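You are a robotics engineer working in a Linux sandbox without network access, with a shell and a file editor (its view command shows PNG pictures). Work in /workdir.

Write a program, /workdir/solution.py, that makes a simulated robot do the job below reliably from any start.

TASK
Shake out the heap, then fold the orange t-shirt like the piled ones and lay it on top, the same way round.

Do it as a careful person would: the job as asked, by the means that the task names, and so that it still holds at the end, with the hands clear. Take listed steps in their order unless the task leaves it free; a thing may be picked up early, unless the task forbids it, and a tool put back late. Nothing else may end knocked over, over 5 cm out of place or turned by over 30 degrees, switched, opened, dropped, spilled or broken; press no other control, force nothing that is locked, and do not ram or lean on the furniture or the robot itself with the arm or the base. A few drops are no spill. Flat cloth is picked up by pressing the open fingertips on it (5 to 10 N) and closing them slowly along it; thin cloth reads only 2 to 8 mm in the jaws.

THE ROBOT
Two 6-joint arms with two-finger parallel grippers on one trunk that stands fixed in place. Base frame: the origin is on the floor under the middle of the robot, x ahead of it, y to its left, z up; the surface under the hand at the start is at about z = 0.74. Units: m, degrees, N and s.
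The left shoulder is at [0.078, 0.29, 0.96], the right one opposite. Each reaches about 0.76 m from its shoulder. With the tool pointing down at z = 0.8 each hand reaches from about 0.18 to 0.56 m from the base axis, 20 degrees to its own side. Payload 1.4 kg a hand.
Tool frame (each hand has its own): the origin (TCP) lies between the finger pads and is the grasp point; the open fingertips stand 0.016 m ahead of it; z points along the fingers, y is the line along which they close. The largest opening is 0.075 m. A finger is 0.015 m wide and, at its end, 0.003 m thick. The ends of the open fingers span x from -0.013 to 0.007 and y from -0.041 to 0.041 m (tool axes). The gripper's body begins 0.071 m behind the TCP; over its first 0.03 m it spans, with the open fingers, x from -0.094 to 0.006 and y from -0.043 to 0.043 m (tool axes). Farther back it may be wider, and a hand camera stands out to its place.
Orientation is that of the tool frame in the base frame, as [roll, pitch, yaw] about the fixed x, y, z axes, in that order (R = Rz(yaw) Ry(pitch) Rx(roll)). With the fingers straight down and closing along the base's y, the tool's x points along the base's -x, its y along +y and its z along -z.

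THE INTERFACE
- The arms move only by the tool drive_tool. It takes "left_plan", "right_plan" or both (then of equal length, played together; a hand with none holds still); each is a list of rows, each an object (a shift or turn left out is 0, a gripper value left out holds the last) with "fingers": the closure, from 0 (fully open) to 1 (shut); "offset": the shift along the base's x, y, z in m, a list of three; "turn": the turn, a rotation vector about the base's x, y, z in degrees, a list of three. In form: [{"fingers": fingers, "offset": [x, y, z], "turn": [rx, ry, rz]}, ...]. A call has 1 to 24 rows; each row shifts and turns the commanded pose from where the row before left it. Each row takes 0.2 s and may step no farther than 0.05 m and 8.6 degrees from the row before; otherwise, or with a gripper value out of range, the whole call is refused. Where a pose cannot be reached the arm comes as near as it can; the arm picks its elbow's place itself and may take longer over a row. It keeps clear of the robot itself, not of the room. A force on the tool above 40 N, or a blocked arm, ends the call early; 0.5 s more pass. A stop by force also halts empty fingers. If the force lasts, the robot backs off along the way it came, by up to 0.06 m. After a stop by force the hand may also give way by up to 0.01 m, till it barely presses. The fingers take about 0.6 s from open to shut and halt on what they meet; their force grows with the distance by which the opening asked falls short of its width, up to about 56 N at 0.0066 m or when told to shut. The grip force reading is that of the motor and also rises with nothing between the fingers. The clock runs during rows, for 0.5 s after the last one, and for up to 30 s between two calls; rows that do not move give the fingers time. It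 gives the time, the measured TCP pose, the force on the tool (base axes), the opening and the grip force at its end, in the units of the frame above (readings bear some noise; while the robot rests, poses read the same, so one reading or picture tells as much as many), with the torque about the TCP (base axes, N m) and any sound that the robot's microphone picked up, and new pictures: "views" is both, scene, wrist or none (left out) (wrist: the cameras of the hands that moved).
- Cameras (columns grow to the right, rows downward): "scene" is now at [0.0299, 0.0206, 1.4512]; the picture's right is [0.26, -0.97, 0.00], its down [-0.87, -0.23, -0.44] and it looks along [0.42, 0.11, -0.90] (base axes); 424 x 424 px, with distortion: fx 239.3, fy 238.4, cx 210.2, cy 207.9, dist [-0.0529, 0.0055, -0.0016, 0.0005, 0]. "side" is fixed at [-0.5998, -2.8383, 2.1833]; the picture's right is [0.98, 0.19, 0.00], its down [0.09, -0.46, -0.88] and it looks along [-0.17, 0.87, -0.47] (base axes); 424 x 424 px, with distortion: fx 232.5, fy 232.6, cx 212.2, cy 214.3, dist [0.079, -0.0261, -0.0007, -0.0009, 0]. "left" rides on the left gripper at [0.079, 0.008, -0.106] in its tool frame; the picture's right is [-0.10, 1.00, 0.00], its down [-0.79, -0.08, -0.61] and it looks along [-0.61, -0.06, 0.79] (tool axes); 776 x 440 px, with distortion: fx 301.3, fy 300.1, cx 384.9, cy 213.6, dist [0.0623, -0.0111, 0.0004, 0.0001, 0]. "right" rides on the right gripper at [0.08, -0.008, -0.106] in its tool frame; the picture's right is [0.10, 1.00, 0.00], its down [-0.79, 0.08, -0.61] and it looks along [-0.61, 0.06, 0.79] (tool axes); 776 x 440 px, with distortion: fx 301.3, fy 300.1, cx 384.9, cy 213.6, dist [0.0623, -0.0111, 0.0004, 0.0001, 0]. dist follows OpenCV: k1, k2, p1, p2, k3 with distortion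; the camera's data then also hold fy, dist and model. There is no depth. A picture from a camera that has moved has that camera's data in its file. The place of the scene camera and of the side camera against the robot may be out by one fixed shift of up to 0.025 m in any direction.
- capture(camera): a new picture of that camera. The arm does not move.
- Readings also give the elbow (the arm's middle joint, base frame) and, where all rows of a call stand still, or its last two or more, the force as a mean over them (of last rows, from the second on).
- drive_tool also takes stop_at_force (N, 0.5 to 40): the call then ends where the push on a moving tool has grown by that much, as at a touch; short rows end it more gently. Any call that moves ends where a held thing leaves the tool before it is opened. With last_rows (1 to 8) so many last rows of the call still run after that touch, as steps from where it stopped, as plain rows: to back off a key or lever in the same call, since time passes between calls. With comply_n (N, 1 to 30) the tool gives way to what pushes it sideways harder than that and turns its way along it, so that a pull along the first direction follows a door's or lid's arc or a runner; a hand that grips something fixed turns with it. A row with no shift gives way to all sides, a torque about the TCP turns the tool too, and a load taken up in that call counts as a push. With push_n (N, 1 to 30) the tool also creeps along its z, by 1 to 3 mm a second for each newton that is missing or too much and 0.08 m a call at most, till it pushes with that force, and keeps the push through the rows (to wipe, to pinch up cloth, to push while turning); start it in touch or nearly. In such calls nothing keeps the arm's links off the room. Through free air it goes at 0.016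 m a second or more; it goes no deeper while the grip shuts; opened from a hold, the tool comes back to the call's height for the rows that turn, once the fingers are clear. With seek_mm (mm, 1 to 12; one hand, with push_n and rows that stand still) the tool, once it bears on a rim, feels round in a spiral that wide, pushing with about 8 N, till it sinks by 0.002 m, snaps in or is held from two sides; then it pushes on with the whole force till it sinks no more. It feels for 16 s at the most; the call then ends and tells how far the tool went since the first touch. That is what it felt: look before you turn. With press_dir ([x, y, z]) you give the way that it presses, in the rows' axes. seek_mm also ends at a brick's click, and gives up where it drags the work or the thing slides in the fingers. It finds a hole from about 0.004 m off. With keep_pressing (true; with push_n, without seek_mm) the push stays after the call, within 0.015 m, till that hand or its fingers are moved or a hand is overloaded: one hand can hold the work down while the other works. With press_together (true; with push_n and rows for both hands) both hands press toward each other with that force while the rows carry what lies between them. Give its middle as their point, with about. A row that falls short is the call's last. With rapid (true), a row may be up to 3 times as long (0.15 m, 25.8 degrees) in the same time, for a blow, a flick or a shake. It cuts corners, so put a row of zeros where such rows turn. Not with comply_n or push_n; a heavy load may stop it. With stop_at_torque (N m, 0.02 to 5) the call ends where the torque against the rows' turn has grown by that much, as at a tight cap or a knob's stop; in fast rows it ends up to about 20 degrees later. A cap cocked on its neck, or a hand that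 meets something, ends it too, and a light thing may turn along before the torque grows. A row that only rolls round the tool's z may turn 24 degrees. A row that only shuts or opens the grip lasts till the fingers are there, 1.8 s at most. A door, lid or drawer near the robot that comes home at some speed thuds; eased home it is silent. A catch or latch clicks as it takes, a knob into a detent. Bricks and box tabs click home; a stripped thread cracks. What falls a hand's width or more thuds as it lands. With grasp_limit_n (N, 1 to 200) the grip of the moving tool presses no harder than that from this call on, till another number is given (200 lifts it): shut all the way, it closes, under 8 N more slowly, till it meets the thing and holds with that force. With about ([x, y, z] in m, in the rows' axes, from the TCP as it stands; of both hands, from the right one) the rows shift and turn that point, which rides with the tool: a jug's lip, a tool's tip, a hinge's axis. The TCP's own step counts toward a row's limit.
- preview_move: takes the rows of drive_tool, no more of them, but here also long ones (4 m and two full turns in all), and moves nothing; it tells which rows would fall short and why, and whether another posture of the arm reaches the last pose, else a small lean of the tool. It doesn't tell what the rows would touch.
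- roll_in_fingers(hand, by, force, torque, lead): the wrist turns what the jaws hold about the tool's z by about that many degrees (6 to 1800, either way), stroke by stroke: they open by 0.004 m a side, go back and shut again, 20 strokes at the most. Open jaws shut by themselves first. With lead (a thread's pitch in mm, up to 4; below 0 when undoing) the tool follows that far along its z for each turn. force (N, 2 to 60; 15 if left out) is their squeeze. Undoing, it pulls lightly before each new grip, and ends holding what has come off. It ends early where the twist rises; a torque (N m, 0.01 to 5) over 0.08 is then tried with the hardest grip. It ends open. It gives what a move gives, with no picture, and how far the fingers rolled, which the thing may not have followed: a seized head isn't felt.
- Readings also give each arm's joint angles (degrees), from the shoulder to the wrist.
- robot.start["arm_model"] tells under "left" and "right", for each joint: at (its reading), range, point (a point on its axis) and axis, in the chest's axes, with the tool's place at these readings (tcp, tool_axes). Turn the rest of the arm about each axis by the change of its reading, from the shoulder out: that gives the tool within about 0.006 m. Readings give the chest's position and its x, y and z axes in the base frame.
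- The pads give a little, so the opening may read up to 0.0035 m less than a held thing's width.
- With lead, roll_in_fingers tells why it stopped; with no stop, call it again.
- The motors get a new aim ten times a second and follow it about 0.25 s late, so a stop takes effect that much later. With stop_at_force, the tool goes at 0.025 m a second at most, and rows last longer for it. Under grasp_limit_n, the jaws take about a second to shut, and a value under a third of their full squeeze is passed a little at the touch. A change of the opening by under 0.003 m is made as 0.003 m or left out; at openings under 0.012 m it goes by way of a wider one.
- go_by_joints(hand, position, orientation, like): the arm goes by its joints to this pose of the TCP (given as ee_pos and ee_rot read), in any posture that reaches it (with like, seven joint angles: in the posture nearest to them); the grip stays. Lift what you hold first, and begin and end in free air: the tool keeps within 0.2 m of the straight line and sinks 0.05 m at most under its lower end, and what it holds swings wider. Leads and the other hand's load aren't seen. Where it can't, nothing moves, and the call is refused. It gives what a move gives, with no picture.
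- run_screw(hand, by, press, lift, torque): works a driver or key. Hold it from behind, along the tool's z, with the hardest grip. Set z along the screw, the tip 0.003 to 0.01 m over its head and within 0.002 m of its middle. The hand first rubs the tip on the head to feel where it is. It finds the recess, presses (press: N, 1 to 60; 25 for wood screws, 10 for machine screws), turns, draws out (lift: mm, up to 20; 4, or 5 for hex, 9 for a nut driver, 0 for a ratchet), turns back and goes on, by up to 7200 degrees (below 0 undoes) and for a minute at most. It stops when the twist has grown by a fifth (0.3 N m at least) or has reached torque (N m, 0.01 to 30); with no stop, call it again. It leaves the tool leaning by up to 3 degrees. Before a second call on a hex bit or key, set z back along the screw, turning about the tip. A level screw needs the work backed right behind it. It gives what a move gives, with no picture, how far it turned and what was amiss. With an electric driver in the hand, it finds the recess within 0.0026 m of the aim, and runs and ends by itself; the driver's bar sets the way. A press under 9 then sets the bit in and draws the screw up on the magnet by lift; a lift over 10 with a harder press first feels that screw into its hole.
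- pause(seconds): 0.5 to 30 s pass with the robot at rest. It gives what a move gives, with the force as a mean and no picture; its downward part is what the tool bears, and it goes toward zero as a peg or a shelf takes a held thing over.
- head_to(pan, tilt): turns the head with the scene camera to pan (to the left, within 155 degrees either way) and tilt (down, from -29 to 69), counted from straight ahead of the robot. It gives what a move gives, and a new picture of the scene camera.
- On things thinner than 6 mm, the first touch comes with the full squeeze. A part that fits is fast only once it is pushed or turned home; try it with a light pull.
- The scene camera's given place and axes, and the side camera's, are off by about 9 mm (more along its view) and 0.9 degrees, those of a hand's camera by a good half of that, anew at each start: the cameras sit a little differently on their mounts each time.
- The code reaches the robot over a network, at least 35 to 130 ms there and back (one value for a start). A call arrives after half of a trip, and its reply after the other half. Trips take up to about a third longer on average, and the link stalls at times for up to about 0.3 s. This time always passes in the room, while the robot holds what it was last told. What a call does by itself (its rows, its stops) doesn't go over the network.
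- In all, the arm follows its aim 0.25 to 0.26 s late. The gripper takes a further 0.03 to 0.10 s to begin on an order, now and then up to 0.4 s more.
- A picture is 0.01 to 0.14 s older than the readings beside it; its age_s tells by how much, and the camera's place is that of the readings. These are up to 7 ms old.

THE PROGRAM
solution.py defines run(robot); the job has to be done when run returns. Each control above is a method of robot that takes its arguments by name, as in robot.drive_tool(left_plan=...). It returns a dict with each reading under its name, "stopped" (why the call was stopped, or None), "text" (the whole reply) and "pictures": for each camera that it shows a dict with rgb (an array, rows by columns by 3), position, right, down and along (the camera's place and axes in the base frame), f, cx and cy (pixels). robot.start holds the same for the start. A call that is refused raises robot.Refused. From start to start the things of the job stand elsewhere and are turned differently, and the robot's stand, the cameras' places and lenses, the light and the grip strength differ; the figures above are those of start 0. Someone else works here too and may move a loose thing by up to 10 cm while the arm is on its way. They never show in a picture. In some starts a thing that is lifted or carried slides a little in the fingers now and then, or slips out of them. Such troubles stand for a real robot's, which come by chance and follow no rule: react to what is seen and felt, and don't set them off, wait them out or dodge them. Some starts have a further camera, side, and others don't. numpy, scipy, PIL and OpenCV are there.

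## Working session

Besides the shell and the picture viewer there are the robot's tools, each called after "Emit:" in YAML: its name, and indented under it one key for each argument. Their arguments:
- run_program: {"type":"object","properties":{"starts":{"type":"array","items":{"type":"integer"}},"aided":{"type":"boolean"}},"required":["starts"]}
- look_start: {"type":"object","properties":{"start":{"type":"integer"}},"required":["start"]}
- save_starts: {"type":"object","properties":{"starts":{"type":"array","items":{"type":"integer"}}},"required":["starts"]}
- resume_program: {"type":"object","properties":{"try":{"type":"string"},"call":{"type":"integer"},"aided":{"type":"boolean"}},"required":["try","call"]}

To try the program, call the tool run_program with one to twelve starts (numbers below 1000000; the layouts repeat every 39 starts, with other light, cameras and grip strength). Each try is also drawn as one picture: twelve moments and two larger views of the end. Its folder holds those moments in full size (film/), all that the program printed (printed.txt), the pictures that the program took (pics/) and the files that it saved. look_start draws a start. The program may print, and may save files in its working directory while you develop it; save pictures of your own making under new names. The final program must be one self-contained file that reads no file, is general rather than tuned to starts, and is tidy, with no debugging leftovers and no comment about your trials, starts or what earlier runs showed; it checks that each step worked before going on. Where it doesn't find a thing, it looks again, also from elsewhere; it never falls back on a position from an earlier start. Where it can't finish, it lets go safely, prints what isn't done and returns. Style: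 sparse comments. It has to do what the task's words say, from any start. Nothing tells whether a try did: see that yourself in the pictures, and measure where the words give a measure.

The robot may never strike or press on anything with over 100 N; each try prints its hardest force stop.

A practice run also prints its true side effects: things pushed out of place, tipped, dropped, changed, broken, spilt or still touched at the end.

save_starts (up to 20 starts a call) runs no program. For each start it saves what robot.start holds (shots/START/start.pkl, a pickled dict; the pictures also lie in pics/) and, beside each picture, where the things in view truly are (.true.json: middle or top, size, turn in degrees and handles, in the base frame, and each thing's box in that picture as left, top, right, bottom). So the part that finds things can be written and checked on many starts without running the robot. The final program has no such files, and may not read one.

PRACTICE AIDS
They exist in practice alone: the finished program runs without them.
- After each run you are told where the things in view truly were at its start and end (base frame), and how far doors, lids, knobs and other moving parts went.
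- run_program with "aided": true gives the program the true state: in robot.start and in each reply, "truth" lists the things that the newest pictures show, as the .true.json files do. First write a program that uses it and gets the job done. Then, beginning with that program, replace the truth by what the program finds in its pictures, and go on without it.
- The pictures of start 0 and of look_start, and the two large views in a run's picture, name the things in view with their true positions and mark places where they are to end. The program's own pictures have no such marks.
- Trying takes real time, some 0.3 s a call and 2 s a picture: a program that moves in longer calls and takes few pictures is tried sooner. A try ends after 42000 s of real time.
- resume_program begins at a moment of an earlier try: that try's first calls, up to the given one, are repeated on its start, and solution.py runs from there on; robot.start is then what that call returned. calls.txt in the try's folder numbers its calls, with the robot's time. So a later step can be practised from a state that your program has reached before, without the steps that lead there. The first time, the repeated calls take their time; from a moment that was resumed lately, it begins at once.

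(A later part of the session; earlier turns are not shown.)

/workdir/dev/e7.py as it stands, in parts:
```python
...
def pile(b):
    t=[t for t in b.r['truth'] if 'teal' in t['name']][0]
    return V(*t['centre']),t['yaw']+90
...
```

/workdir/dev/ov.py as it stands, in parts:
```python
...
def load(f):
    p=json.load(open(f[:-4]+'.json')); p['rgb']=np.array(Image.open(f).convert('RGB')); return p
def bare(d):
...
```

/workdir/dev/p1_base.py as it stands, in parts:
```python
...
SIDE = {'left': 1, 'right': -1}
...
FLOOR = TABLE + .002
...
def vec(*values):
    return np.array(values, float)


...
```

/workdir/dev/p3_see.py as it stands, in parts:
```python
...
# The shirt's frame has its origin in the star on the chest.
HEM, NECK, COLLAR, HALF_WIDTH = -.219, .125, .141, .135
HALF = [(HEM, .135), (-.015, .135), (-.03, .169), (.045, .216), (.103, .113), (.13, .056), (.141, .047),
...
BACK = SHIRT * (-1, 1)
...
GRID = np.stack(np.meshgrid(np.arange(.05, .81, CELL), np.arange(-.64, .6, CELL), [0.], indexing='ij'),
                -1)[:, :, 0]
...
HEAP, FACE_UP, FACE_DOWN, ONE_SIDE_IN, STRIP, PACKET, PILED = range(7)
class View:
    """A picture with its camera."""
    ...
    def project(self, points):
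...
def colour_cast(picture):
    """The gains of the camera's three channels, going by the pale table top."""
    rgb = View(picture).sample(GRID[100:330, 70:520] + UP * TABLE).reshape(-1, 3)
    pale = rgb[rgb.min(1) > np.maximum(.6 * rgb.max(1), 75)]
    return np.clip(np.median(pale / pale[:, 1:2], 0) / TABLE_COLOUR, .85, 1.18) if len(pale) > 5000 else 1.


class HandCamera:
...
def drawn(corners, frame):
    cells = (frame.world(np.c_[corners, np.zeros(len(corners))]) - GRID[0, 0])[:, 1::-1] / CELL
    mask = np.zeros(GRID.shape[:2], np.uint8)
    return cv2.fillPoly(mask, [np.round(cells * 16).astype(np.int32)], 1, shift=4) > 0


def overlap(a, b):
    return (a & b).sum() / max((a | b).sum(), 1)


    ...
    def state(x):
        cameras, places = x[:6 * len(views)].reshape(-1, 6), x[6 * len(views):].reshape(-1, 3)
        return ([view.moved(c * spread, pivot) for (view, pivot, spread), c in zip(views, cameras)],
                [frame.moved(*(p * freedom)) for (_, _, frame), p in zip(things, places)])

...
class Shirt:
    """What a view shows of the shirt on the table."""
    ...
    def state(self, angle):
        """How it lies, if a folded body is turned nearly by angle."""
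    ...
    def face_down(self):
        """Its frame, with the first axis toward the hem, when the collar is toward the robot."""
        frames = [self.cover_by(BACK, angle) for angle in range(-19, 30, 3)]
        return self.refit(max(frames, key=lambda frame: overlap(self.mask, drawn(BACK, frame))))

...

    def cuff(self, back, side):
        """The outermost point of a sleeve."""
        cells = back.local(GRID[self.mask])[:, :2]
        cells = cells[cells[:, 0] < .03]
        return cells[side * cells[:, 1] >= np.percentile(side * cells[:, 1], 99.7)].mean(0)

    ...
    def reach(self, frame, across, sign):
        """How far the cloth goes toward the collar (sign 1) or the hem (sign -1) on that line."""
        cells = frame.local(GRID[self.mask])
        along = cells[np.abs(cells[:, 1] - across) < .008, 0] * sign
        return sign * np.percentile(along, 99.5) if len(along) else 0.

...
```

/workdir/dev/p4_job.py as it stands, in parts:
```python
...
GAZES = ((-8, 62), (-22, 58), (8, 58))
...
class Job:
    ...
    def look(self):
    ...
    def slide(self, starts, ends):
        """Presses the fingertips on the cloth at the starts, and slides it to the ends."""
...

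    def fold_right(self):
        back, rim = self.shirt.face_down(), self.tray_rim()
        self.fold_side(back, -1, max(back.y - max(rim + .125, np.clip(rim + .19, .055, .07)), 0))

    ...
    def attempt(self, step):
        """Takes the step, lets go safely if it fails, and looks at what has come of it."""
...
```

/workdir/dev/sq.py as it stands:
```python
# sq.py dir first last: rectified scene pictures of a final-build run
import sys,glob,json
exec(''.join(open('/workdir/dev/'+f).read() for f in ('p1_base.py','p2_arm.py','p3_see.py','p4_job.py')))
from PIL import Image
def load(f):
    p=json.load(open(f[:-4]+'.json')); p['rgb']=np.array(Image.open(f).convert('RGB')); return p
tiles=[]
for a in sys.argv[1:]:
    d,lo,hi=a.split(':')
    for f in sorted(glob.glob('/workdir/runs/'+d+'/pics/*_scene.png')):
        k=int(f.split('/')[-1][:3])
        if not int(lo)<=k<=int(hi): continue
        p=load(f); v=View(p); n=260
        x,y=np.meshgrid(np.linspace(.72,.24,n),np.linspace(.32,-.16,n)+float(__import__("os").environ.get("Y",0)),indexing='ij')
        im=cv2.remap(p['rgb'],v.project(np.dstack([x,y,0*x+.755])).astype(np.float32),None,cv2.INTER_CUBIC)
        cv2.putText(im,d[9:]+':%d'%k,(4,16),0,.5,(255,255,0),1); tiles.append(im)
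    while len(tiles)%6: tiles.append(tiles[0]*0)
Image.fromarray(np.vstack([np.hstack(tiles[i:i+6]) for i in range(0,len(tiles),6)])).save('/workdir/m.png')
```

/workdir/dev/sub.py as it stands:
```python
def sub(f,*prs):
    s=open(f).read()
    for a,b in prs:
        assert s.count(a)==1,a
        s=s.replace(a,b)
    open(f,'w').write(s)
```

View /workdir/m.png

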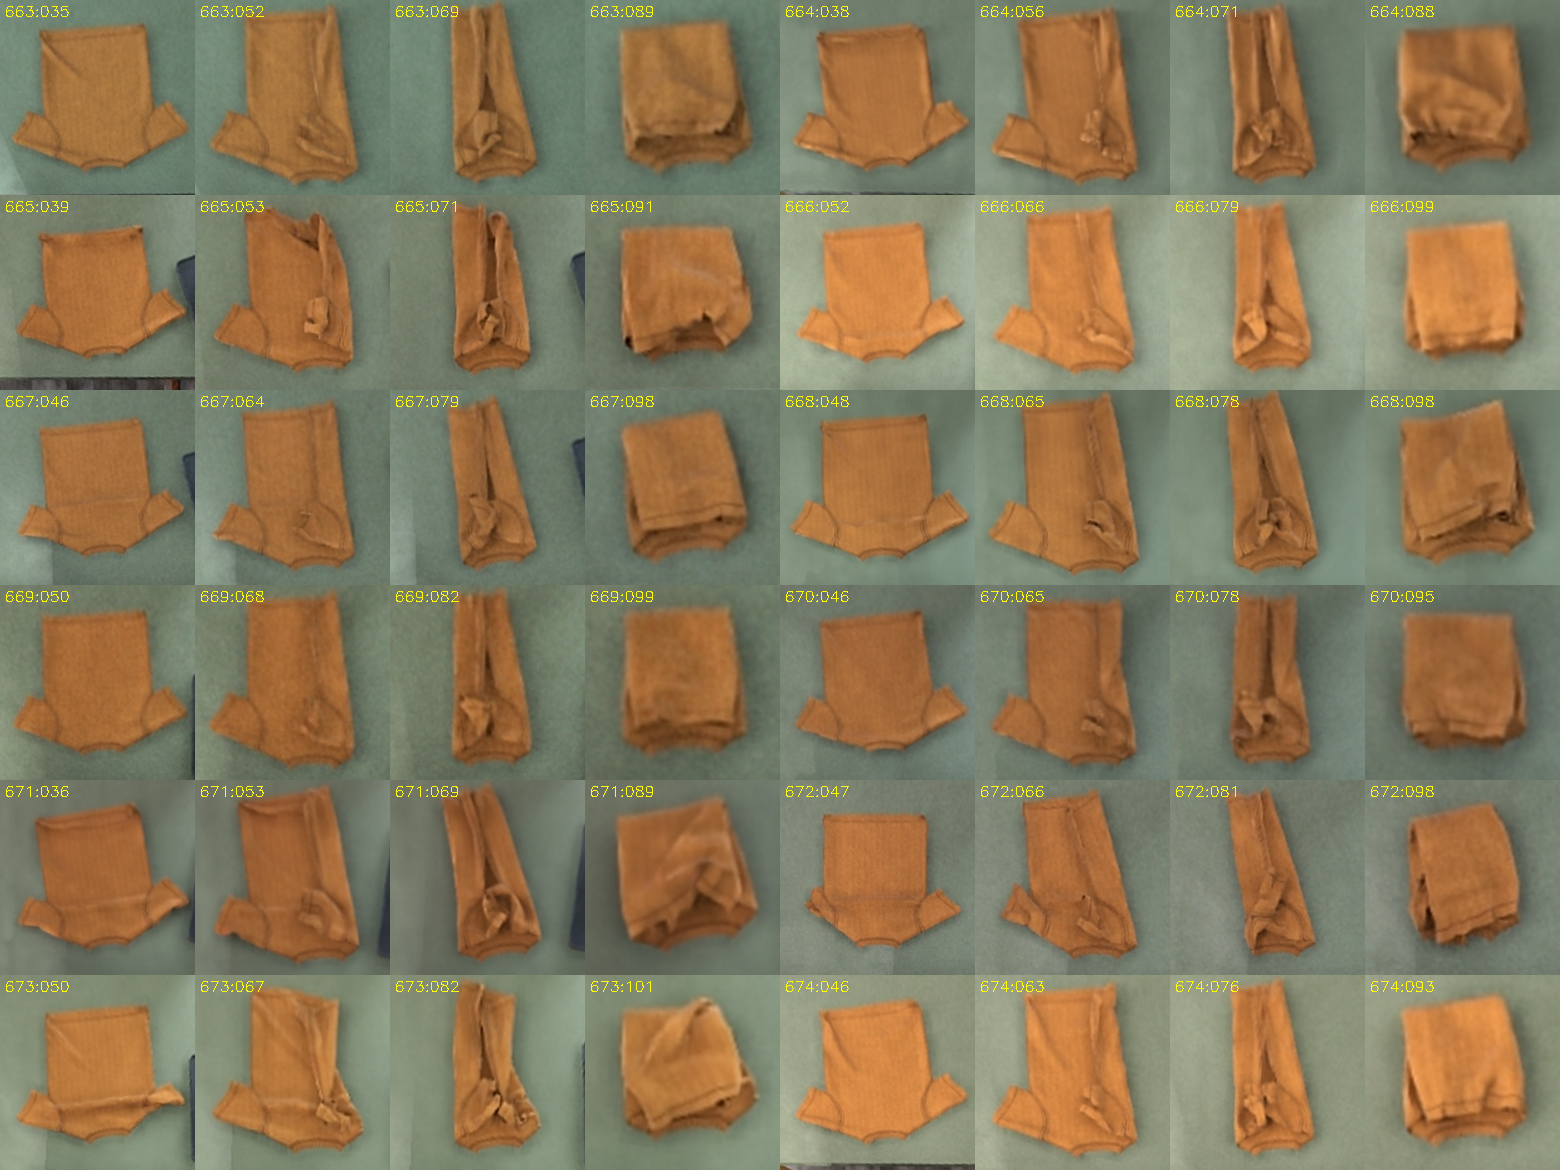

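```bash
cd /workdir && cat > dev/ln.py <<'E'
# ln.py dirs: length of the face-down shirt after laying and after smoothing
import sys,glob,json,pickle
exec(open('/workdir/dev/ov.py').read().split("def one")[0])
def one(d):
  try:
    B=[b for b in bare(d) if b[3]]; R=[]
    for f,p,v,_ in B:
        sh=Shirt(v)
        if sh.area<.01: continue
        st=sh.state(5)
        if st==FACE_DOWN:
            b=sh.face_down()
            L=[sh.reach(b,a,1)-sh.reach(b,a,-1) for a in (-.1,-.05,.05,.1)]
            R.append((f,np.array(L)*1e3,sh.area*1e4,overlap(sh.mask,drawn(BACK,b)),b.x,b(sh.reach(b,0,1),0)[0],b(sh.reach(b,0,-1),0)[0],[sh.cuff(b,s)*1e3 for s in (-1,1)]))
        if st>FACE_DOWN: break
    return d,R
  except Exception as e: return d,[]
if __name__=='__main__':
    with Pool(4) as p: R=p.map(one,sys.argv[1:])
    pickle.dump(R,open('/tmp/ln.pkl','wb'))
    R=[r for r in R if len(r[1])>=2]
    for d,r in sorted(R,key=lambda r:r[1][-1][2])[:40]:
        print(d[-12:],' | '.join('%s L %3.0f %3.0f A %4.0f ov %.2f hem %.3f neck %.3f'%(q[0][-13:-10],q[1][0],q[1][3],q[2],q[3],q[5],q[6]) for q in (r[0],r[-1])),np.round(r[-1][7]).ravel())
    print(len(R),np.percentile([r[-1][2] for d,r in R],[10,25,50,75,90]),np.percentile([r[0][2] for d,r in R],[10,25,50,75,90]),np.percentile([r[-1][1][[0,3]].mean() for d,r in R],[10,25,50,75,90]))
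E
python dev/ln.py runs/06[6-9]_start* runs/07[0126]_start*
```

```text
068_start514 041 L 286 283 A  861 ov 0.81 hem 0.607 neck 0.295 | 050 L 279 282 A  869 ov 0.82 hem 0.577 neck 0.279 [ -47. -205.  -44.  203.]
066_start446 036 L 306 266 A  838 ov 0.80 hem 0.606 neck 0.278 | 047 L 300 278 A  877 ov 0.82 hem 0.582 neck 0.272 [ -48. -207.  -58.  200.]
076_start672 037 L 318 294 A  912 ov 0.87 hem 0.638 neck 0.300 | 047 L 298 284 A  884 ov 0.84 hem 0.606 neck 0.282 [ -47. -205.  -28.  172.]
076_start665 030 L 275 278 A  833 ov 0.77 hem 0.613 neck 0.303 | 039 L 284 285 A  892 ov 0.83 hem 0.590 neck 0.290 [ -47. -210.  -50.  205.]
072_start659 040 L 304 305 A  911 ov 0.85 hem 0.656 neck 0.319 | 050 L 290 295 A  897 ov 0.85 hem 0.610 neck 0.292 [ -40. -193.  -49.  206.]
070_start506 035 L 305 275 A  877 ov 0.82 hem 0.635 neck 0.302 | 046 L 303 280 A  898 ov 0.84 hem 0.605 neck 0.292 [ -52. -207.  -39.  195.]
071_start523 040 L 310 272 A  847 ov 0.80 hem 0.648 neck 0.312 | 050 L 292 292 A  900 ov 0.84 hem 0.622 neck 0.304 [ -53. -203.  -48.  202.]
066_start477 039 L 316 286 A  911 ov 0.87 hem 0.628 neck 0.290 | 049 L 308 279 A  907 ov 0.85 hem 0.602 neck 0.282 [ -49. -210.  -33.  197.]
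076_start673 040 L 308 325 A  940 ov 0.89 hem 0.661 neck 0.317 | 050 L 283 301 A  908 ov 0.84 hem 0.644 neck 0.326 [ -51. -199.  -60.  211.]
069_start464 040 L 303 302 A  916 ov 0.86 hem 0.666 neck 0.330 | 050 L 300 283 A  910 ov 0.85 hem 0.620 neck 0.304 [ -55. -209.  -53.  203.]
071_start542 039 L 303 314 A  919 ov 0.86 hem 0.661 neck 0.322 | 050 L 287 302 A  912 ov 0.85 hem 0.635 neck 0.319 [ -50. -197.  -53.  209.]
076_start667 036 L 307 303 A  909 ov 0.86 hem 0.623 neck 0.292 | 046 L 302 293 A  912 ov 0.85 hem 0.608 neck 0.292 [ -40. -204.  -61.  202.]
072_start620 040 L 300 306 A  917 ov 0.87 hem 0.625 neck 0.297 | 050 L 303 299 A  927 ov 0.87 hem 0.599 neck 0.281 [ -46. -202.  -50.  204.]
070_start502 036 L 303 306 A  910 ov 0.86 hem 0.619 neck 0.288 | 046 L 301 302 A  927 ov 0.87 hem 0.610 neck 0.290 [ -52. -203.  -49.  204.]
076_start666 041 L 302 282 A  872 ov 0.82 hem 0.653 neck 0.314 | 052 L 300 303 A  929 ov 0.87 hem 0.639 neck 0.316 [ -59. -200.  -47.  205.]
068_start457 029 L 304 300 A  909 ov 0.85 hem 0.608 neck 0.276 | 039 L 306 299 A  934 ov 0.87 hem 0.590 neck 0.268 [ -47. -203.  -52.  203.]
070_start507 026 L 302 296 A  898 ov 0.83 hem 0.618 neck 0.284 | 037 L 302 299 A  935 ov 0.87 hem 0.610 neck 0.286 [ -50. -207.  -49.  205.]
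071_start558 040 L 304 301 A  901 ov 0.83 hem 0.620 neck 0.284 | 050 L 306 302 A  937 ov 0.88 hem 0.610 neck 0.283 [ -53. -201.  -48.  200.]
069_start462 033 L 305 313 A  949 ov 0.90 hem 0.621 neck 0.286 | 042 L 305 298 A  939 ov 0.89 hem 0.598 neck 0.280 [ -46. -206.  -34.  205.]
069_start483 036 L 301 312 A  924 ov 0.87 hem 0.636 neck 0.305 | 047 L 303 307 A  939 ov 0.88 hem 0.629 neck 0.308 [ -54. -203.  -45.  205.]
069_start467 027 L 312 299 A  918 ov 0.86 hem 0.632 neck 0.293 | 038 L 309 295 A  941 ov 0.87 hem 0.610 neck 0.287 [ -52. -207.  -56.  203.]
071_start581 044 L 311 321 A  957 ov 0.91 hem 0.672 neck 0.326 | 054 L 306 304 A  942 ov 0.89 hem 0.634 neck 0.306 [ -39. -193.  -48.  208.]
066_start439 041 L 315 296 A  920 ov 0.86 hem 0.634 neck 0.293 | 051 L 314 292 A  942 ov 0.88 hem 0.613 neck 0.289 [ -53. -211.  -34.  201.]
070_start501 036 L 305 287 A  913 ov 0.86 hem 0.612 neck 0.274 | 045 L 299 300 A  944 ov 0.89 hem 0.592 neck 0.271 [ -40. -206.  -48.  208.]
070_start505 036 L 300 299 A  904 ov 0.83 hem 0.618 neck 0.282 | 045 L 309 302 A  950 ov 0.89 hem 0.607 neck 0.280 [ -49. -206.  -50.  205.]
070_start503 040 L 312 323 A  951 ov 0.90 hem 0.674 neck 0.329 | 051 L 296 309 A  951 ov 0.88 hem 0.652 neck 0.327 [ -56. -206.  -53.  211.]
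066_start442 041 L 301 288 A  880 ov 0.83 hem 0.645 neck 0.311 | 050 L 307 306 A  953 ov 0.89 hem 0.630 neck 0.307 [ -54. -203.  -48.  207.]
072_start574 029 L 314 291 A  921 ov 0.87 hem 0.636 neck 0.296 | 040 L 310 303 A  959 ov 0.90 hem 0.618 neck 0.290 [ -51. -209.  -45.  205.]
072_start636 034 L 309 308 A  943 ov 0.87 hem 0.677 neck 0.337 | 063 L 310 301 A  960 ov 0.90 hem 0.637 neck 0.311 [ -40. -199.  -44.  207.]
072_start621 039 L 312 320 A  951 ov 0.90 hem 0.644 neck 0.304 | 049 L 308 309 A  960 ov 0.90 hem 0.618 neck 0.292 [ -44. -207.  -45.  211.]
070_start497 068 L 308 312 A  955 ov 0.90 hem 0.632 neck 0.300 | 077 L 310 306 A  961 ov 0.89 hem 0.618 neck 0.292 [ -52. -208.  -47.  208.]
071_start543 040 L 305 312 A  942 ov 0.89 hem 0.650 neck 0.314 | 050 L 308 308 A  962 ov 0.90 hem 0.618 neck 0.292 [ -51. -204.  -49.  208.]
071_start519 040 L 305 299 A  959 ov 0.90 hem 0.646 neck 0.322 | 050 L 300 300 A  962 ov 0.90 hem 0.620 neck 0.307 [ -49. -213.  -46.  212.]
069_start484 041 L 323 287 A  920 ov 0.87 hem 0.660 neck 0.315 | 051 L 314 305 A  963 ov 0.90 hem 0.630 neck 0.300 [ -50. -209.  -48.  202.]
069_start468 026 L 312 306 A  943 ov 0.88 hem 0.620 neck 0.282 | 035 L 313 307 A  965 ov 0.91 hem 0.612 neck 0.280 [ -47. -209.  -49.  205.]
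076_start674 036 L 316 315 A  954 ov 0.90 hem 0.632 neck 0.291 | 046 L 313 309 A  968 ov 0.91 hem 0.622 neck 0.293 [ -46. -210.  -47.  209.]
066_start440 037 L 310 314 A  945 ov 0.89 hem 0.638 neck 0.299 | 049 L 313 308 A  968 ov 0.90 hem 0.626 neck 0.298 [ -52. -207.  -46.  208.]
066_start451 040 L 317 317 A  965 ov 0.91 hem 0.649 neck 0.307 | 051 L 310 309 A  969 ov 0.90 hem 0.624 neck 0.297 [ -46. -209.  -53.  208.]
072_start582 040 L 314 313 A  964 ov 0.92 hem 0.644 neck 0.315 | 051 L 309 309 A  969 ov 0.90 hem 0.619 neck 0.298 [ -53. -205.  -46.  210.]
068_start454 037 L 313 310 A  948 ov 0.89 hem 0.615 neck 0.280 | 046 L 313 308 A  970 ov 0.91 hem 0.604 neck 0.279 [ -50. -210.  -48.  209.]
84 [ 908.248  941.31   970.24   991.56  1026.384] [ 901.916  919.05   951.68   976.87  1007.448] [292.73689439 302.54594533 310.3031169  314.25833595 321.40724463]
```

```bash
cd /workdir && Y=.04 python dev/sq.py 076_start672:18:47 076_start673:17:50 076_start666:15:52 076_start663:7:35
```

```text
(no output)
```

View /workdir/m.png

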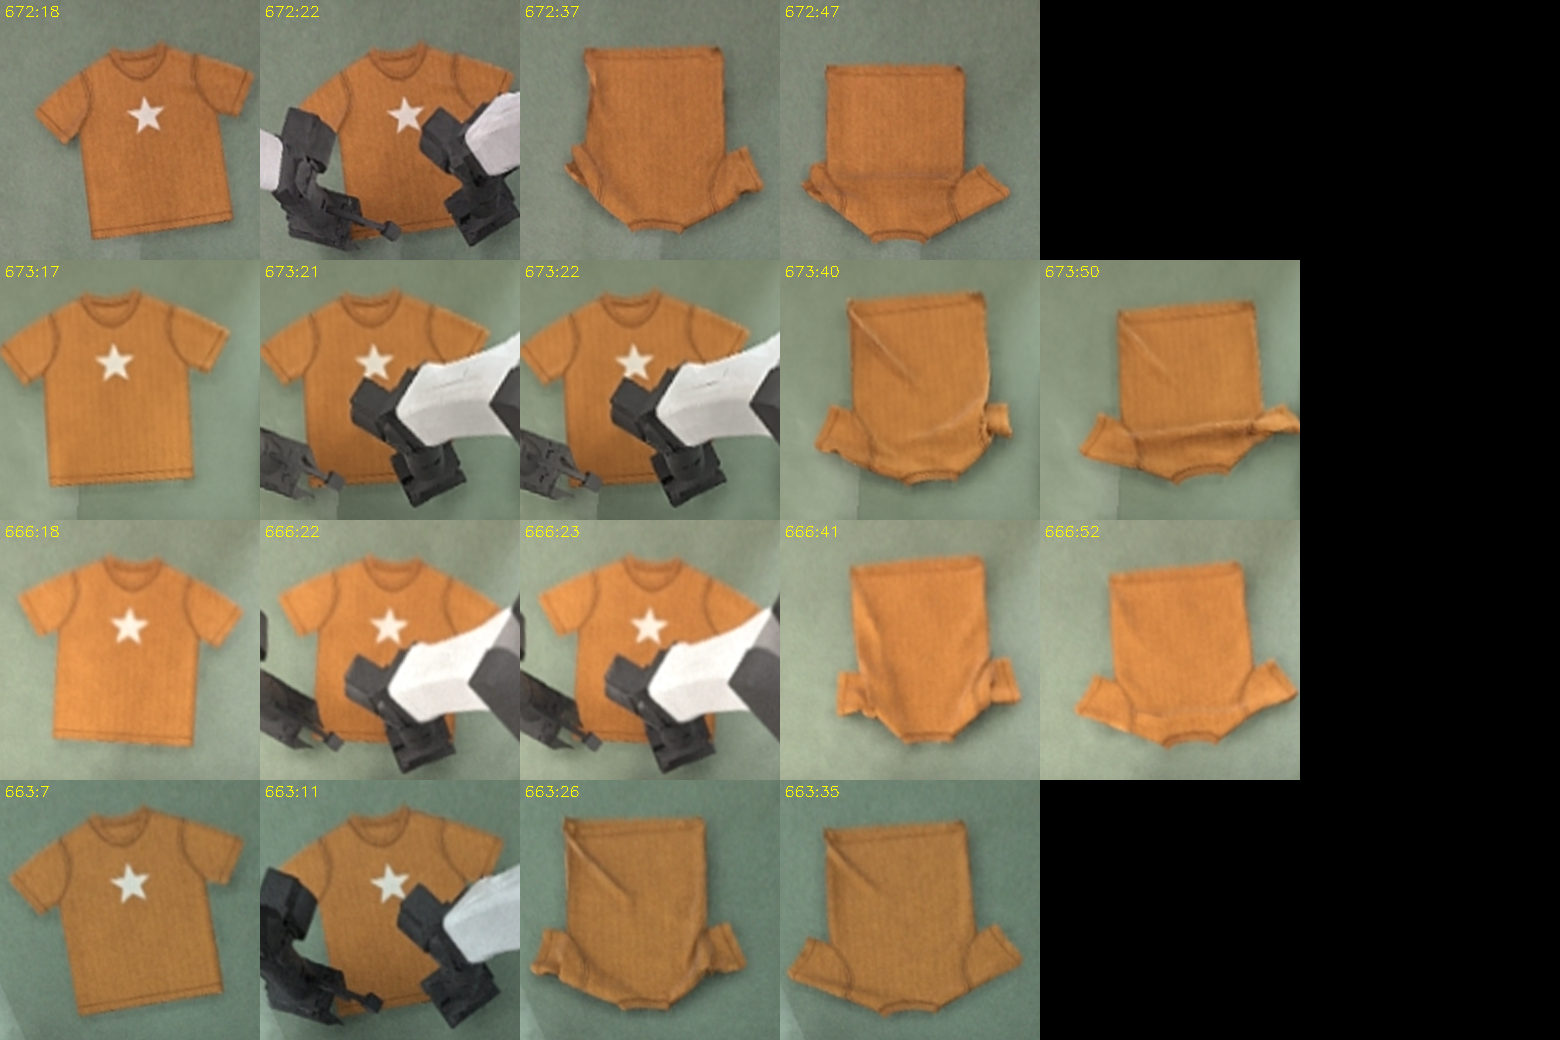

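```bash
cd /workdir && cat > dev/ln2.py <<'E'
import sys,glob,json,pickle
exec(open('/workdir/dev/ov.py').read().split("def one")[0])
R=[r for r in pickle.load(open('/tmp/ln.pkl','rb')) if len(r[1])>=2]
R.sort(key=lambda r:r[1][-1][3]); a,b=map(int,sys.argv[1:3]); T=[]
for d,r in R[a:b]:
    for q in (r[-2],r[-1]):
        p=load(q[0]); v=View(p,colour_cast(p)); sh=Shirt(v); c=GRID[sh.mask].mean(0); n=260; rr=.23
        x,y=np.meshgrid(np.linspace(.2,-.2,226)+c[0],np.linspace(rr,-rr,n)+c[1],indexing='ij')
        im=cv2.remap(p['rgb'],v.project(np.dstack([x,y,0*x+.745])).astype(np.float32),None,cv2.INTER_CUBIC)
        cv2.putText(im,d[-3:]+' %.2f'%q[3],(4,16),0,.5,(255,255,0),1); T.append(im)
Image.fromarray(np.vstack([np.hstack(T[i:i+6]) for i in range(0,len(T),6)])).save('/workdir/m.png')
E
python dev/ln2.py 0 18
```

```text
(no output)
```

View /workdir/m.png

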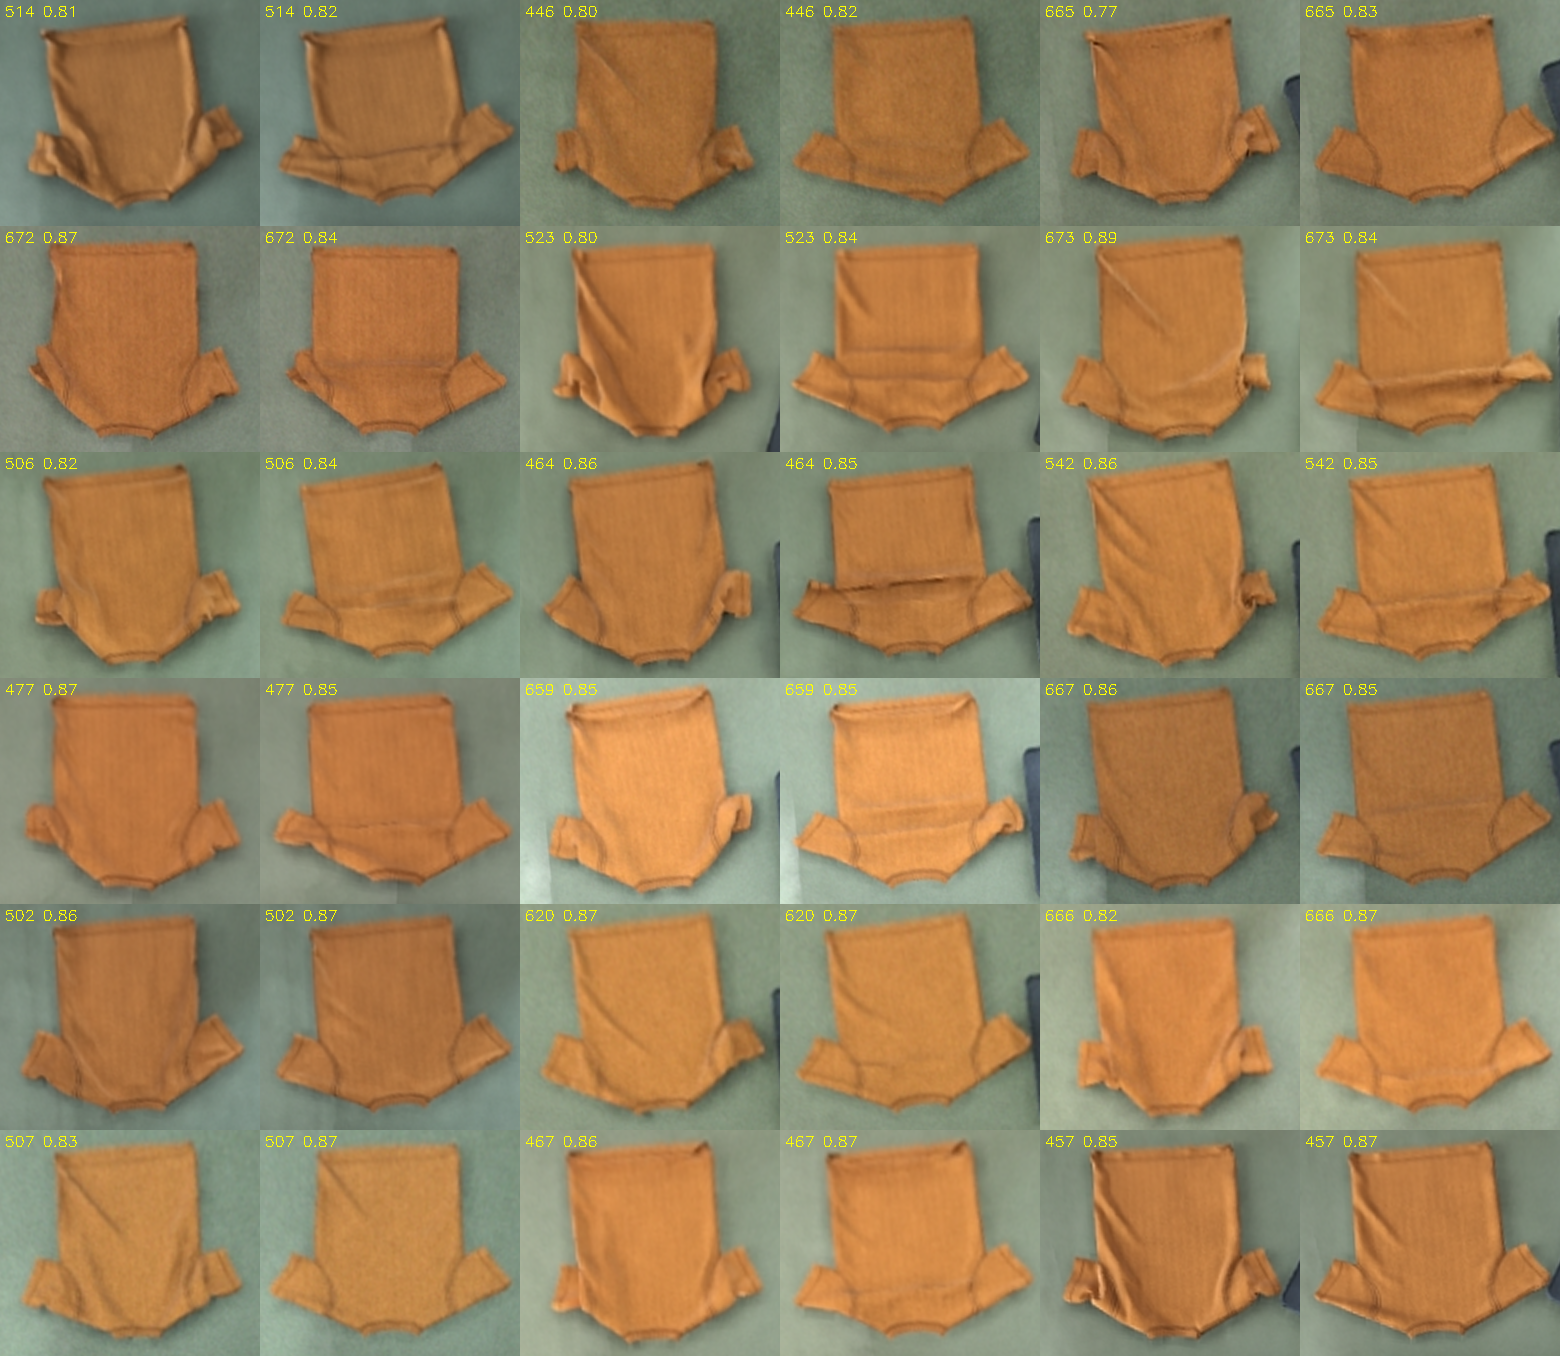

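```bash
cd /workdir && cat dev/mkt.py dev/t_stroke.py dev/mk.sh; cat dev/dbg.py | head -80; for d in 076_start672 076_start673 076_start665 076_start671 069_start464 071_start523 068_start514 072_start659; do echo $d $(grep -E "capture|head_to" runs/$d/calls.txt | cut -d' ' -f1 | tr '\n' ' '); done
```

```text
import sys,glob,json
S=''.join(open('/workdir/dev/'+f).read() for f in ('p1_base.py','p2_arm.py','p3_see.py','p4_job.py')); exec(S)
from PIL import Image
def load(f):
    p=json.load(open(f[:-4]+'.json')); p['rgb']=np.array(Image.open(f).convert('RGB')); return p
T=list(map(float,sys.argv[2:5])); p=load(f'/workdir/runs/{sys.argv[1]}/pics/007_scene.png'); q=find_pile(View(p,colour_cast(p)))
open('/workdir/solution.py','w').write(S+f'\nTRUE={T}; SHIFT=({T[0]-q.x},{T[1]-q.y})\n'+open('/workdir/dev/t_stroke.py').read()); print(q.x,q.y,q.angle)


def run(robot):
    job = Job(robot); arms = job.arms
    job.gaze, job.state = GAZES[0], PILED
    job.pile = arms.pile = Frame(*TRUE)
    job.camera_shift = vec(*SHIFT, 0)
    def report(tag):
        r = robot.capture(camera='scene')
        for t in r['truth']['things'] if isinstance(r['truth'], dict) else r['truth']:
            if 'orange' in t['name']: print(tag, (job.offset()*1e3).round(), 'centre', (job.pile.local(np.array(t['centre'])) * 1e3).round(), 'neck', (job.pile.local(np.array(t['neck'])) * 1e3).round(), 'hem', (job.pile.local(np.array(t['own_corners'][:2])) * 1e3).round().ravel(), job.flaws())
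            elif 'teal' in t['name']: print('   ', t['name'], t['centre'], t['yaw'])
    job.look(); report('before')
    for _ in range(3):
        if .009 < np.abs(job.offset()).max() < .04:
            job.attempt(job.centre); report('after')
#!/bin/bash
cd /workdir; cat dev/p1_base.py dev/p2_arm.py dev/p3_see.py dev/p4_job.py > solution.py
[ "$1" = final ] || cat dev/dbg.py $@ >> solution.py
python3 -m py_compile solution.py && wc -l solution.py


# ================================================================ development only
import os, time, traceback, pickle
START = int(os.getcwd().split('start')[-1].split('_')[0]) if 'start' in os.getcwd() else 0
LOG = open('log.txt', 'w')
def log(*a): print(*a, file=LOG, flush=True)
def truth_frames(T):
    o = [t for t in T if 'orange' in t['name']]; p = [t for t in T if 'teal' in t['name']]
    return (o[0] if o else None), (Frame(*p[0]['centre'][:2], p[0]['yaw'] + 90) if p else None)
def fs(f): return 'None' if f is None else '(%.3f %.3f %.1f)' % (f.x, f.y, f.angle)
class Spy:
    def __init__(s, robot): s.robot = robot; s.start = robot.start; s.Refused = robot.Refused; s.t0 = time.time(); s.job = None; s.n = 0; s.T = robot.start.get('truth')
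    def __getattr__(s, name):
        def call(**k):
            fr = [f.name for f in traceback.extract_stack()[:-1] if f.name not in ('<module>', 'run', 'run0', 'play', 'go', '<listcomp>', 'see', 'attempt', 'shake_and_lay')]
            fr = fr[fr.index('do') + 1:] if 'do' in fr else fr[-3:]
            tag = '>'.join(fr)
            if name == 'drive_tool' and 'views' not in k:
                for key, v in SPY_VIEWS.items():
                    if tag.startswith(key[0]) and key[1] in tag: k['views'] = v
            r = getattr(s.robot, name)(**k); s.n += 1
            line = '%03d %-28s t=%.0f/%.0f' % (s.n, tag, r.get('time', 0), time.time() - s.t0)
            if name == 'drive_tool':
                for h in HANDS:
                    if h + '_plan' in k:
                        R = Rotation.from_euler('xyz', r[h + '_ee_rot'], degrees=True).as_matrix(); p = np.array(r[h + '_ee_pos']) + TIP * R[:, 2]
                        line += ' | %s %s e%s F%s g%.4f' % (h[0], p.round(3), ((p - s.job.arms.aim[h][0]) * 1e3).round().astype(int), np.round(r.get(h + '_mean force', r[h + '_force'])).astype(int), r[h + '_finger_gap'])
            log(line)
            if r.get('stopped') or 'short by' in r.get('text', ''):
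                t = [l for l in r['text'].split('\n') if 'short by' in l or 'stopped in' in l]; log('   !!', t, [(r[h + '_ee_rot'], r[h + '_joint angles']) for h in HANDS]); print('!!', s.n, tag, str(t)[2:32])
            if r.get('truth') and r.get('pictures'):
                s.T = r['truth']; o, p = truth_frames(s.T)
                if o: log('      T', 'c',  o['centre'], 'top', o['top_z'], 'open', o['lies_open'], 'neck', o['neck'], 'own', o['own_corners'], 'pile', fs(p), 'corners', o['corners'])
            return r
        return call
SPY_VIEWS = {('stack', 'swing'): 'scene', ('fold_hem', 'carry'): 'scene'}
see0 = Job.see
def see(self, scene):
    ok = see0(self, scene); pickle.dump(scene, open('see%03d.pkl' % self.robot.n, 'wb'), protocol=4) if 0 else np.savez_compressed('see%03d.npz' % self.robot.n, rgb=(scene.rgb - 3).round().clip(0, 255).astype(np.uint8), position=scene.position, axes=scene.axes, focal=scene.focal, centre=scene.centre, lens=scene.lens); sh = self.shirt; sp = sh.spread(); hv = None
    msg = 'see: pile %s state %d area %.4f' % (fs(self.pile), self.state, sh.area)
    if sp: msg += ' spread %s ov %.3f hem %s' % (fs(sp), overlap(sh.mask, drawn(SHIRT, sp)), [round(float(sh.reach(sp, a, -1)), 3) for a in (.1, 0, -.1)])
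    if .01 < sh.area < .07 and self.state != PILED: bx = sh.box(8); msg += ' box %s %.3f x %.3f' % (fs(bx[0]), 2 * bx[1], 2 * bx[2])
    if hv: msg += ' halved %s fold %.3f slope %.2f hemtips %s' % (fs(hv[0]), hv[1], hv[2], [round(float(sh.reach(hv[0], a, 1)), 3) for a in (.125, -.125)])
    if self.robot.T:
        o, p = truth_frames(self.robot.T); f = sp or (hv and hv[0])
        if p and self.pile: msg += ' | pile err %s %.1f' % ((p.local(self.pile(0, 0))[:2] * 1e3).round(), self.pile.angle - p.angle)
        if o and f: msg += ' neck %s open %.2f top %.3f hem %s' % ((f.local(np.array(o['neck']))[:2] * 1e3).round(), o['lies_open'], o['top_z'], (f.local(np.array(o['own_corners'][:2]))[:, :2] * 1e3).round().tolist())
    log('   ', msg)
    return ok
Job.see = see
init0 = Job.__init__
def init(self, robot): init0(self, robot); robot.job = self
Job.__init__ = init
run0 = run
def closeup(spy):
    job = spy.job; p = job.pile
    if spy.T: p = truth_frames(spy.T)[1] or p
    job.arms.travel(job.arms.arrange({'right': (p(-.03, 0, .92), facing(p.angle, -5))}), views='wrist', openings=[.075])
    job.arms.travel(job.arms.arrange({'right': (p(-.03, -.1, .89), facing(80, 20))}), views='wrist')
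    job.arms.park(views='scene')
    pickle.dump((job.camera_shift, job.camera_turn), open('cam.pkl', 'wb'))
    o, p = truth_frames(spy.T or [])
    if o and p: print('END c', (p.local(np.array(o['centre']))[:2] * 1e3).round(), 'top', o['top_z'], 'neck', (p.local(np.array(o['neck']))[:2] * 1e3).round())
def run(robot):
    spy = Spy(robot)
    run0(spy)
    if spy.job.state == PILED: closeup(spy)
stand0 = Job.standing
def standing(self, hand):
    t0 = time.process_time(); out = stand0(self, hand); tip, att = self.arms.pose(hand)
    log('       stand', hand, 'off', ((out[0] - tip) * 1e3).round(), 'rot(tool)', (att.T @ turn_between(att, out[1])).round(1), 'slope %.1f' % np.degrees(out[1][2, 1]), 'agree %.2f' % AG[0], 'at', out[0][:2].round(3), 'cpu %.1f' % (time.process_time() - t0))
    return out
Job.standing = standing
align0 = Shirt.align
NA = [0]; AG = [0]
def align(self, view, tip):
    out = align0(self, view, tip); im = np.ascontiguousarray(np.nan_to_num(view.rgb, nan=60).clip(0, 255).astype(np.uint8)[:, :, ::-1])
    for x, y in out[0].project(self.rim()[0]).clip(-9, 999): cv2.circle(im, (int(x), int(y)), 1, (255, 0, 0), -1)
    AG[0] = out[1]; NA[0] += 1; cv2.imwrite('al%02d.jpg' % NA[0], im[:350]); return out
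076_start672 2 6 14 28 35 50 63 78 104 117
076_start673 2 6 13 30 37 50 63 80 100 113
076_start665 2 6 23 30 41 55 72 98 111
076_start671 2 6 20 27 40 53 70 92 105
069_start464 2 6 13 30 37 50 61 76 100 113
071_start523 2 6 13 30 37 48 59 74 96 109
068_start514 2 6 14 31 38 51 64 81 91 111 124
072_start659 2 6 13 30 37 50 63 78 94 107
```

```bash
cd /workdir && python - <<'E'
exec(open('dev/sub.py').read())
sub('dev/p4_job.py',('''    def fold_right(self):''','''    def stretch(self):
        """Strokes the shoulders toward the robot, to take a tuck out of the back."""
        back = self.shirt.face_down()
        starts = {hand: back(self.shirt.reach(back, side * .1, -1) + .022, side * .1, FLOOR)
                  for hand, side in SIDE.items()}
        way = np.clip(self.shirt.shortfall(back) + .008, .02, .05)
        self.slide(starts, {hand: tip + vec(-way, SIDE[hand] * .004, 0) @ back.axes for hand, tip in starts.items()})

    def fold_right(self):'''))
sub('dev/p3_see.py',('''    def cuff(self, back, side):''','''    def shortfall(self, back):
        """By how much the face-down shirt is shorter from its shoulders to its hem than when it lies flat."""
        return SHOULDER - HEM - np.mean([self.reach(back, at, 1) - self.reach(back, at, -1) for at in (-.1, .1)])

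    def cuff(self, back, side):'''),
("HEM, NECK, COLLAR, HALF_WIDTH = -.219, .125, .141, .135","HEM, SHOULDER, NECK, COLLAR, HALF_WIDTH = -.219, .109, .125, .141, .135"))
E
cat > dev/t_smooth.py <<'E'


def run(robot):
    job = Job(robot); arms = job.arms
    job.gaze, job.state = GAZES[0], FACE_DOWN
    job.look()
    r = robot.capture(camera='scene')
    t = [t for t in r['truth'] if 'teal' in t['name']][0]
    job.camera_shift = vec(t['centre'][0] - job.pile.x, t['centre'][1] - job.pile.y, 0)
    def report(tag):
        sh = job.shirt; b = sh.face_down()
        print(tag, 'short %.0f ov %.3f x %.3f neck %.3f hem %.3f' % (sh.shortfall(b) * 1e3, overlap(sh.mask, drawn(BACK, b)), b.x, b(sh.reach(b, 0, -1), 0)[0], b(sh.reach(b, 0, 1), 0)[0]), [(sh.cuff(b, s) * 1e3).round() for s in (-1, 1)])
        return min(abs(sh.cuff(b, s)[1]) for s in (-1, 1))
    job.look(); c = report('before')
    job.attempt(job.stretch); c = report('stretched')
    if c < .198:
        job.attempt(job.smooth); report('smoothed')
E
cat > dev/mkh.sh <<'E'
#!/bin/bash
cd /workdir; cat dev/p1_base.py dev/p2_arm.py dev/p3_see.py dev/p4_job.py $@ > solution.py; python3 -m py_compile solution.py
E
chmod +x dev/mkh.sh; dev/mkh.sh dev/t_smooth.py
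```

```text
(no output)
```

Emit:
resume_program:
  try: "076_start673"
  call: 50
  aided: true

```text
start 673: the program ran to its end; ended at 182 s after 23 calls; force stops 0; side effects: none; picture: runs/077_start673/film.png
truly, at the start (base frame, m): orange baby t-shirt middle [0.402, 0.195, 0.742], its own corners (two of the hem, then the upper outer ends) [[0.199, 0.295, 0.742], [0.248, 0.03, 0.744], [0.526, 0.005, 0.743], [0.451, 0.416, 0.743]], the middle of its top edge [0.561, 0.223, 0.742], 100% lying open; folded teal t-shirt middle [0.368, -0.249, 0.794], turned -89.0 degrees; folded blue t-shirt middle [0.373, -0.247, 0.774], turned -89.0 degrees; folded cream t-shirt middle [0.369, -0.251, 0.754], turned -90.0 degrees; clothes tray middle [0.369, -0.249, 0.746], turned -89.0 degrees
truly, at the end (base frame, m): orange baby t-shirt middle [0.402, 0.008, 0.747], its own corners (two of the hem, then the upper outer ends) [[0.519, 0.185, 0.748], [0.535, 0.058, 0.759], [0.371, -0.076, 0.769], [0.253, 0.134, 0.744]], the middle of its top edge [0.284, -0.082, 0.742], 70% lying open; folded teal t-shirt middle [0.371, -0.262, 0.794], turned -89.0 degrees; folded blue t-shirt middle [0.376, -0.26, 0.774], turned -89.0 degrees; folded cream t-shirt middle [0.372, -0.264, 0.754], turned -90.0 degrees; clothes tray middle [0.372, -0.262, 0.746], turned -89.0 degrees
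before short 99 ov 0.635 x 0.422 neck 0.313 hem 0.599 [array([ -39., -181.]), array([-106.,  115.])]
stretched short 156 ov 0.651 x 0.387 neck 0.258 hem 0.578 [array([-86., -94.]), array([-54., 210.])]
smoothed short 101 ov 0.652 x 0.380 neck 0.259 hem 0.571 [array([ -50., -166.]), array([-98., 138.])]
```

Emit:
resume_program:
  try: "076_start672"
  call: 50
  aided: true

```text
start 672: the program ran to its end; ended at 166 s after 19 calls; force stops 0; side effects: none; picture: runs/078_start672/film.png
truly, at the start (base frame, m): orange baby t-shirt middle [0.414, 0.087, 0.742], its own corners (two of the hem, then the upper outer ends) [[0.194, 0.138, 0.742], [0.301, -0.109, 0.744], [0.578, -0.07, 0.743], [0.412, 0.313, 0.743]], the middle of its top edge [0.562, 0.151, 0.742], 100% lying open; folded teal t-shirt middle [0.389, -0.307, 0.794], turned -104.0 degrees; folded blue t-shirt middle [0.391, -0.315, 0.774], turned -103.0 degrees; folded cream t-shirt middle [0.388, -0.317, 0.754], turned -105.0 degrees; clothes tray middle [0.39, -0.306, 0.746], turned -104.0 degrees
truly, at the end (base frame, m): orange baby t-shirt middle [0.396, 0.046, 0.746], its own corners (two of the hem, then the upper outer ends) [[0.541, 0.184, 0.753], [0.54, 0.096, 0.757], [0.312, 0.016, 0.765], [0.281, 0.194, 0.744]], the middle of its top edge [0.256, -0.021, 0.742], 71% lying open; folded teal t-shirt middle [0.389, -0.307, 0.794], turned -104.0 degrees; folded blue t-shirt middle [0.391, -0.315, 0.774], turned -103.0 degrees; folded cream t-shirt middle [0.388, -0.317, 0.754], turned -105.0 degrees; clothes tray middle [0.39, -0.306, 0.746], turned -104.0 degrees
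before short 179 ov 0.618 x 0.393 neck 0.268 hem 0.602 [array([-98., -91.]), array([-40., 183.])]
stretched short 108 ov 0.618 x 0.399 neck 0.281 hem 0.602 [array([ -73., -159.]), array([-91., 120.])]
smoothed short 175 ov 0.645 x 0.382 neck 0.257 hem 0.584 [array([-102.,  -81.]), array([-46., 205.])]
```

Emit:
resume_program:
  try: "072_start659"
  call: 50
  aided: true

```text
start 659: the program crashed; ended at 132 s after 3 calls; force stops 0; side effects: none; picture: runs/079_start659/film.png
truly, at the start (base frame, m): orange baby t-shirt middle [0.383, 0.26, 0.742], its own corners (two of the hem, then the upper outer ends) [[0.196, 0.389, 0.742], [0.205, 0.12, 0.744], [0.477, 0.054, 0.743], [0.463, 0.472, 0.743]], the middle of its top edge [0.543, 0.265, 0.742], 100% lying open; folded teal t-shirt middle [0.398, -0.169, 0.794], turned -84.0 degrees; folded blue t-shirt middle [0.403, -0.163, 0.774], turned -83.0 degrees; folded cream t-shirt middle [0.401, -0.168, 0.754], turned -85.0 degrees; clothes tray middle [0.399, -0.168, 0.746], turned -84.0 degrees
truly, at the end (base frame, m): orange baby t-shirt middle [0.434, 0.095, 0.747], its own corners (two of the hem, then the upper outer ends) [[0.587, 0.209, 0.757], [0.599, 0.073, 0.768], [0.382, 0.048, 0.763], [0.341, 0.27, 0.748]], the middle of its top edge [0.284, 0.062, 0.742], 74% lying open
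Traceback (most recent call last):
  File "solution.py", line 1380, in run
    t = [t for t in r['truth'] if 'teal' in t['name']][0]
        ~~~~~~~~~~~~~~~~~~~~~~~~~~~~~~~~~~~~~~~~~~~~~~^^^
IndexError: list index out of range
```

Emit:
resume_program:
  try: "076_start671"
  call: 40
  aided: true

```text
start 671: the program crashed; ended at 104 s after 3 calls; force stops 0; side effects: none; picture: runs/080_start671/film.png
truly, at the start (base frame, m): orange baby t-shirt middle [0.48, 0.203, 0.742], its own corners (two of the hem, then the upper outer ends) [[0.283, 0.315, 0.742], [0.315, 0.048, 0.744], [0.592, 0.006, 0.743], [0.541, 0.421, 0.743]], the middle of its top edge [0.639, 0.223, 0.742], 100% lying open; folded teal t-shirt middle [0.404, -0.201, 0.794], turned -96.0 degrees; folded blue t-shirt middle [0.407, -0.205, 0.774], turned -96.0 degrees; folded cream t-shirt middle [0.404, -0.209, 0.754], turned -97.0 degrees; clothes tray middle [0.405, -0.201, 0.746], turned -96.0 degrees
truly, at the end (base frame, m): orange baby t-shirt middle [0.435, 0.087, 0.746], its own corners (two of the hem, then the upper outer ends) [[0.59, 0.21, 0.755], [0.595, 0.076, 0.759], [0.361, 0.07, 0.756], [0.327, 0.248, 0.744]], the middle of its top edge [0.285, 0.041, 0.742], 75% lying open
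Traceback (most recent call last):
  File "solution.py", line 1380, in run
    t = [t for t in r['truth'] if 'teal' in t['name']][0]
        ~~~~~~~~~~~~~~~~~~~~~~~~~~~~~~~~~~~~~~~~~~~~~~^^^
IndexError: list index out of range
```

```bash
cd /workdir && python - <<'E'
s=open('dev/t_smooth.py').read()
s=s.replace("""    t = [t for t in r['truth'] if 'teal' in t['name']][0]
    job.camera_shift = vec(t['centre'][0] - job.pile.x, t['centre'][1] - job.pile.y, 0)
""","""    t = [t for t in r['truth'] if 'orange' in t['name']][0]; b = job.shirt.face_down()
    job.camera_shift = (np.array(t['neck']) - b(job.shirt.reach(b, 0, -1), 0)) * (1, 1, 0)
    print(job.state, job.camera_shift.round(3))
    if job.state != FACE_DOWN: return
""")
open('dev/t_smooth.py','w').write(s)
E
dev/mkh.sh dev/t_smooth.py
```

```text
(no output)
```

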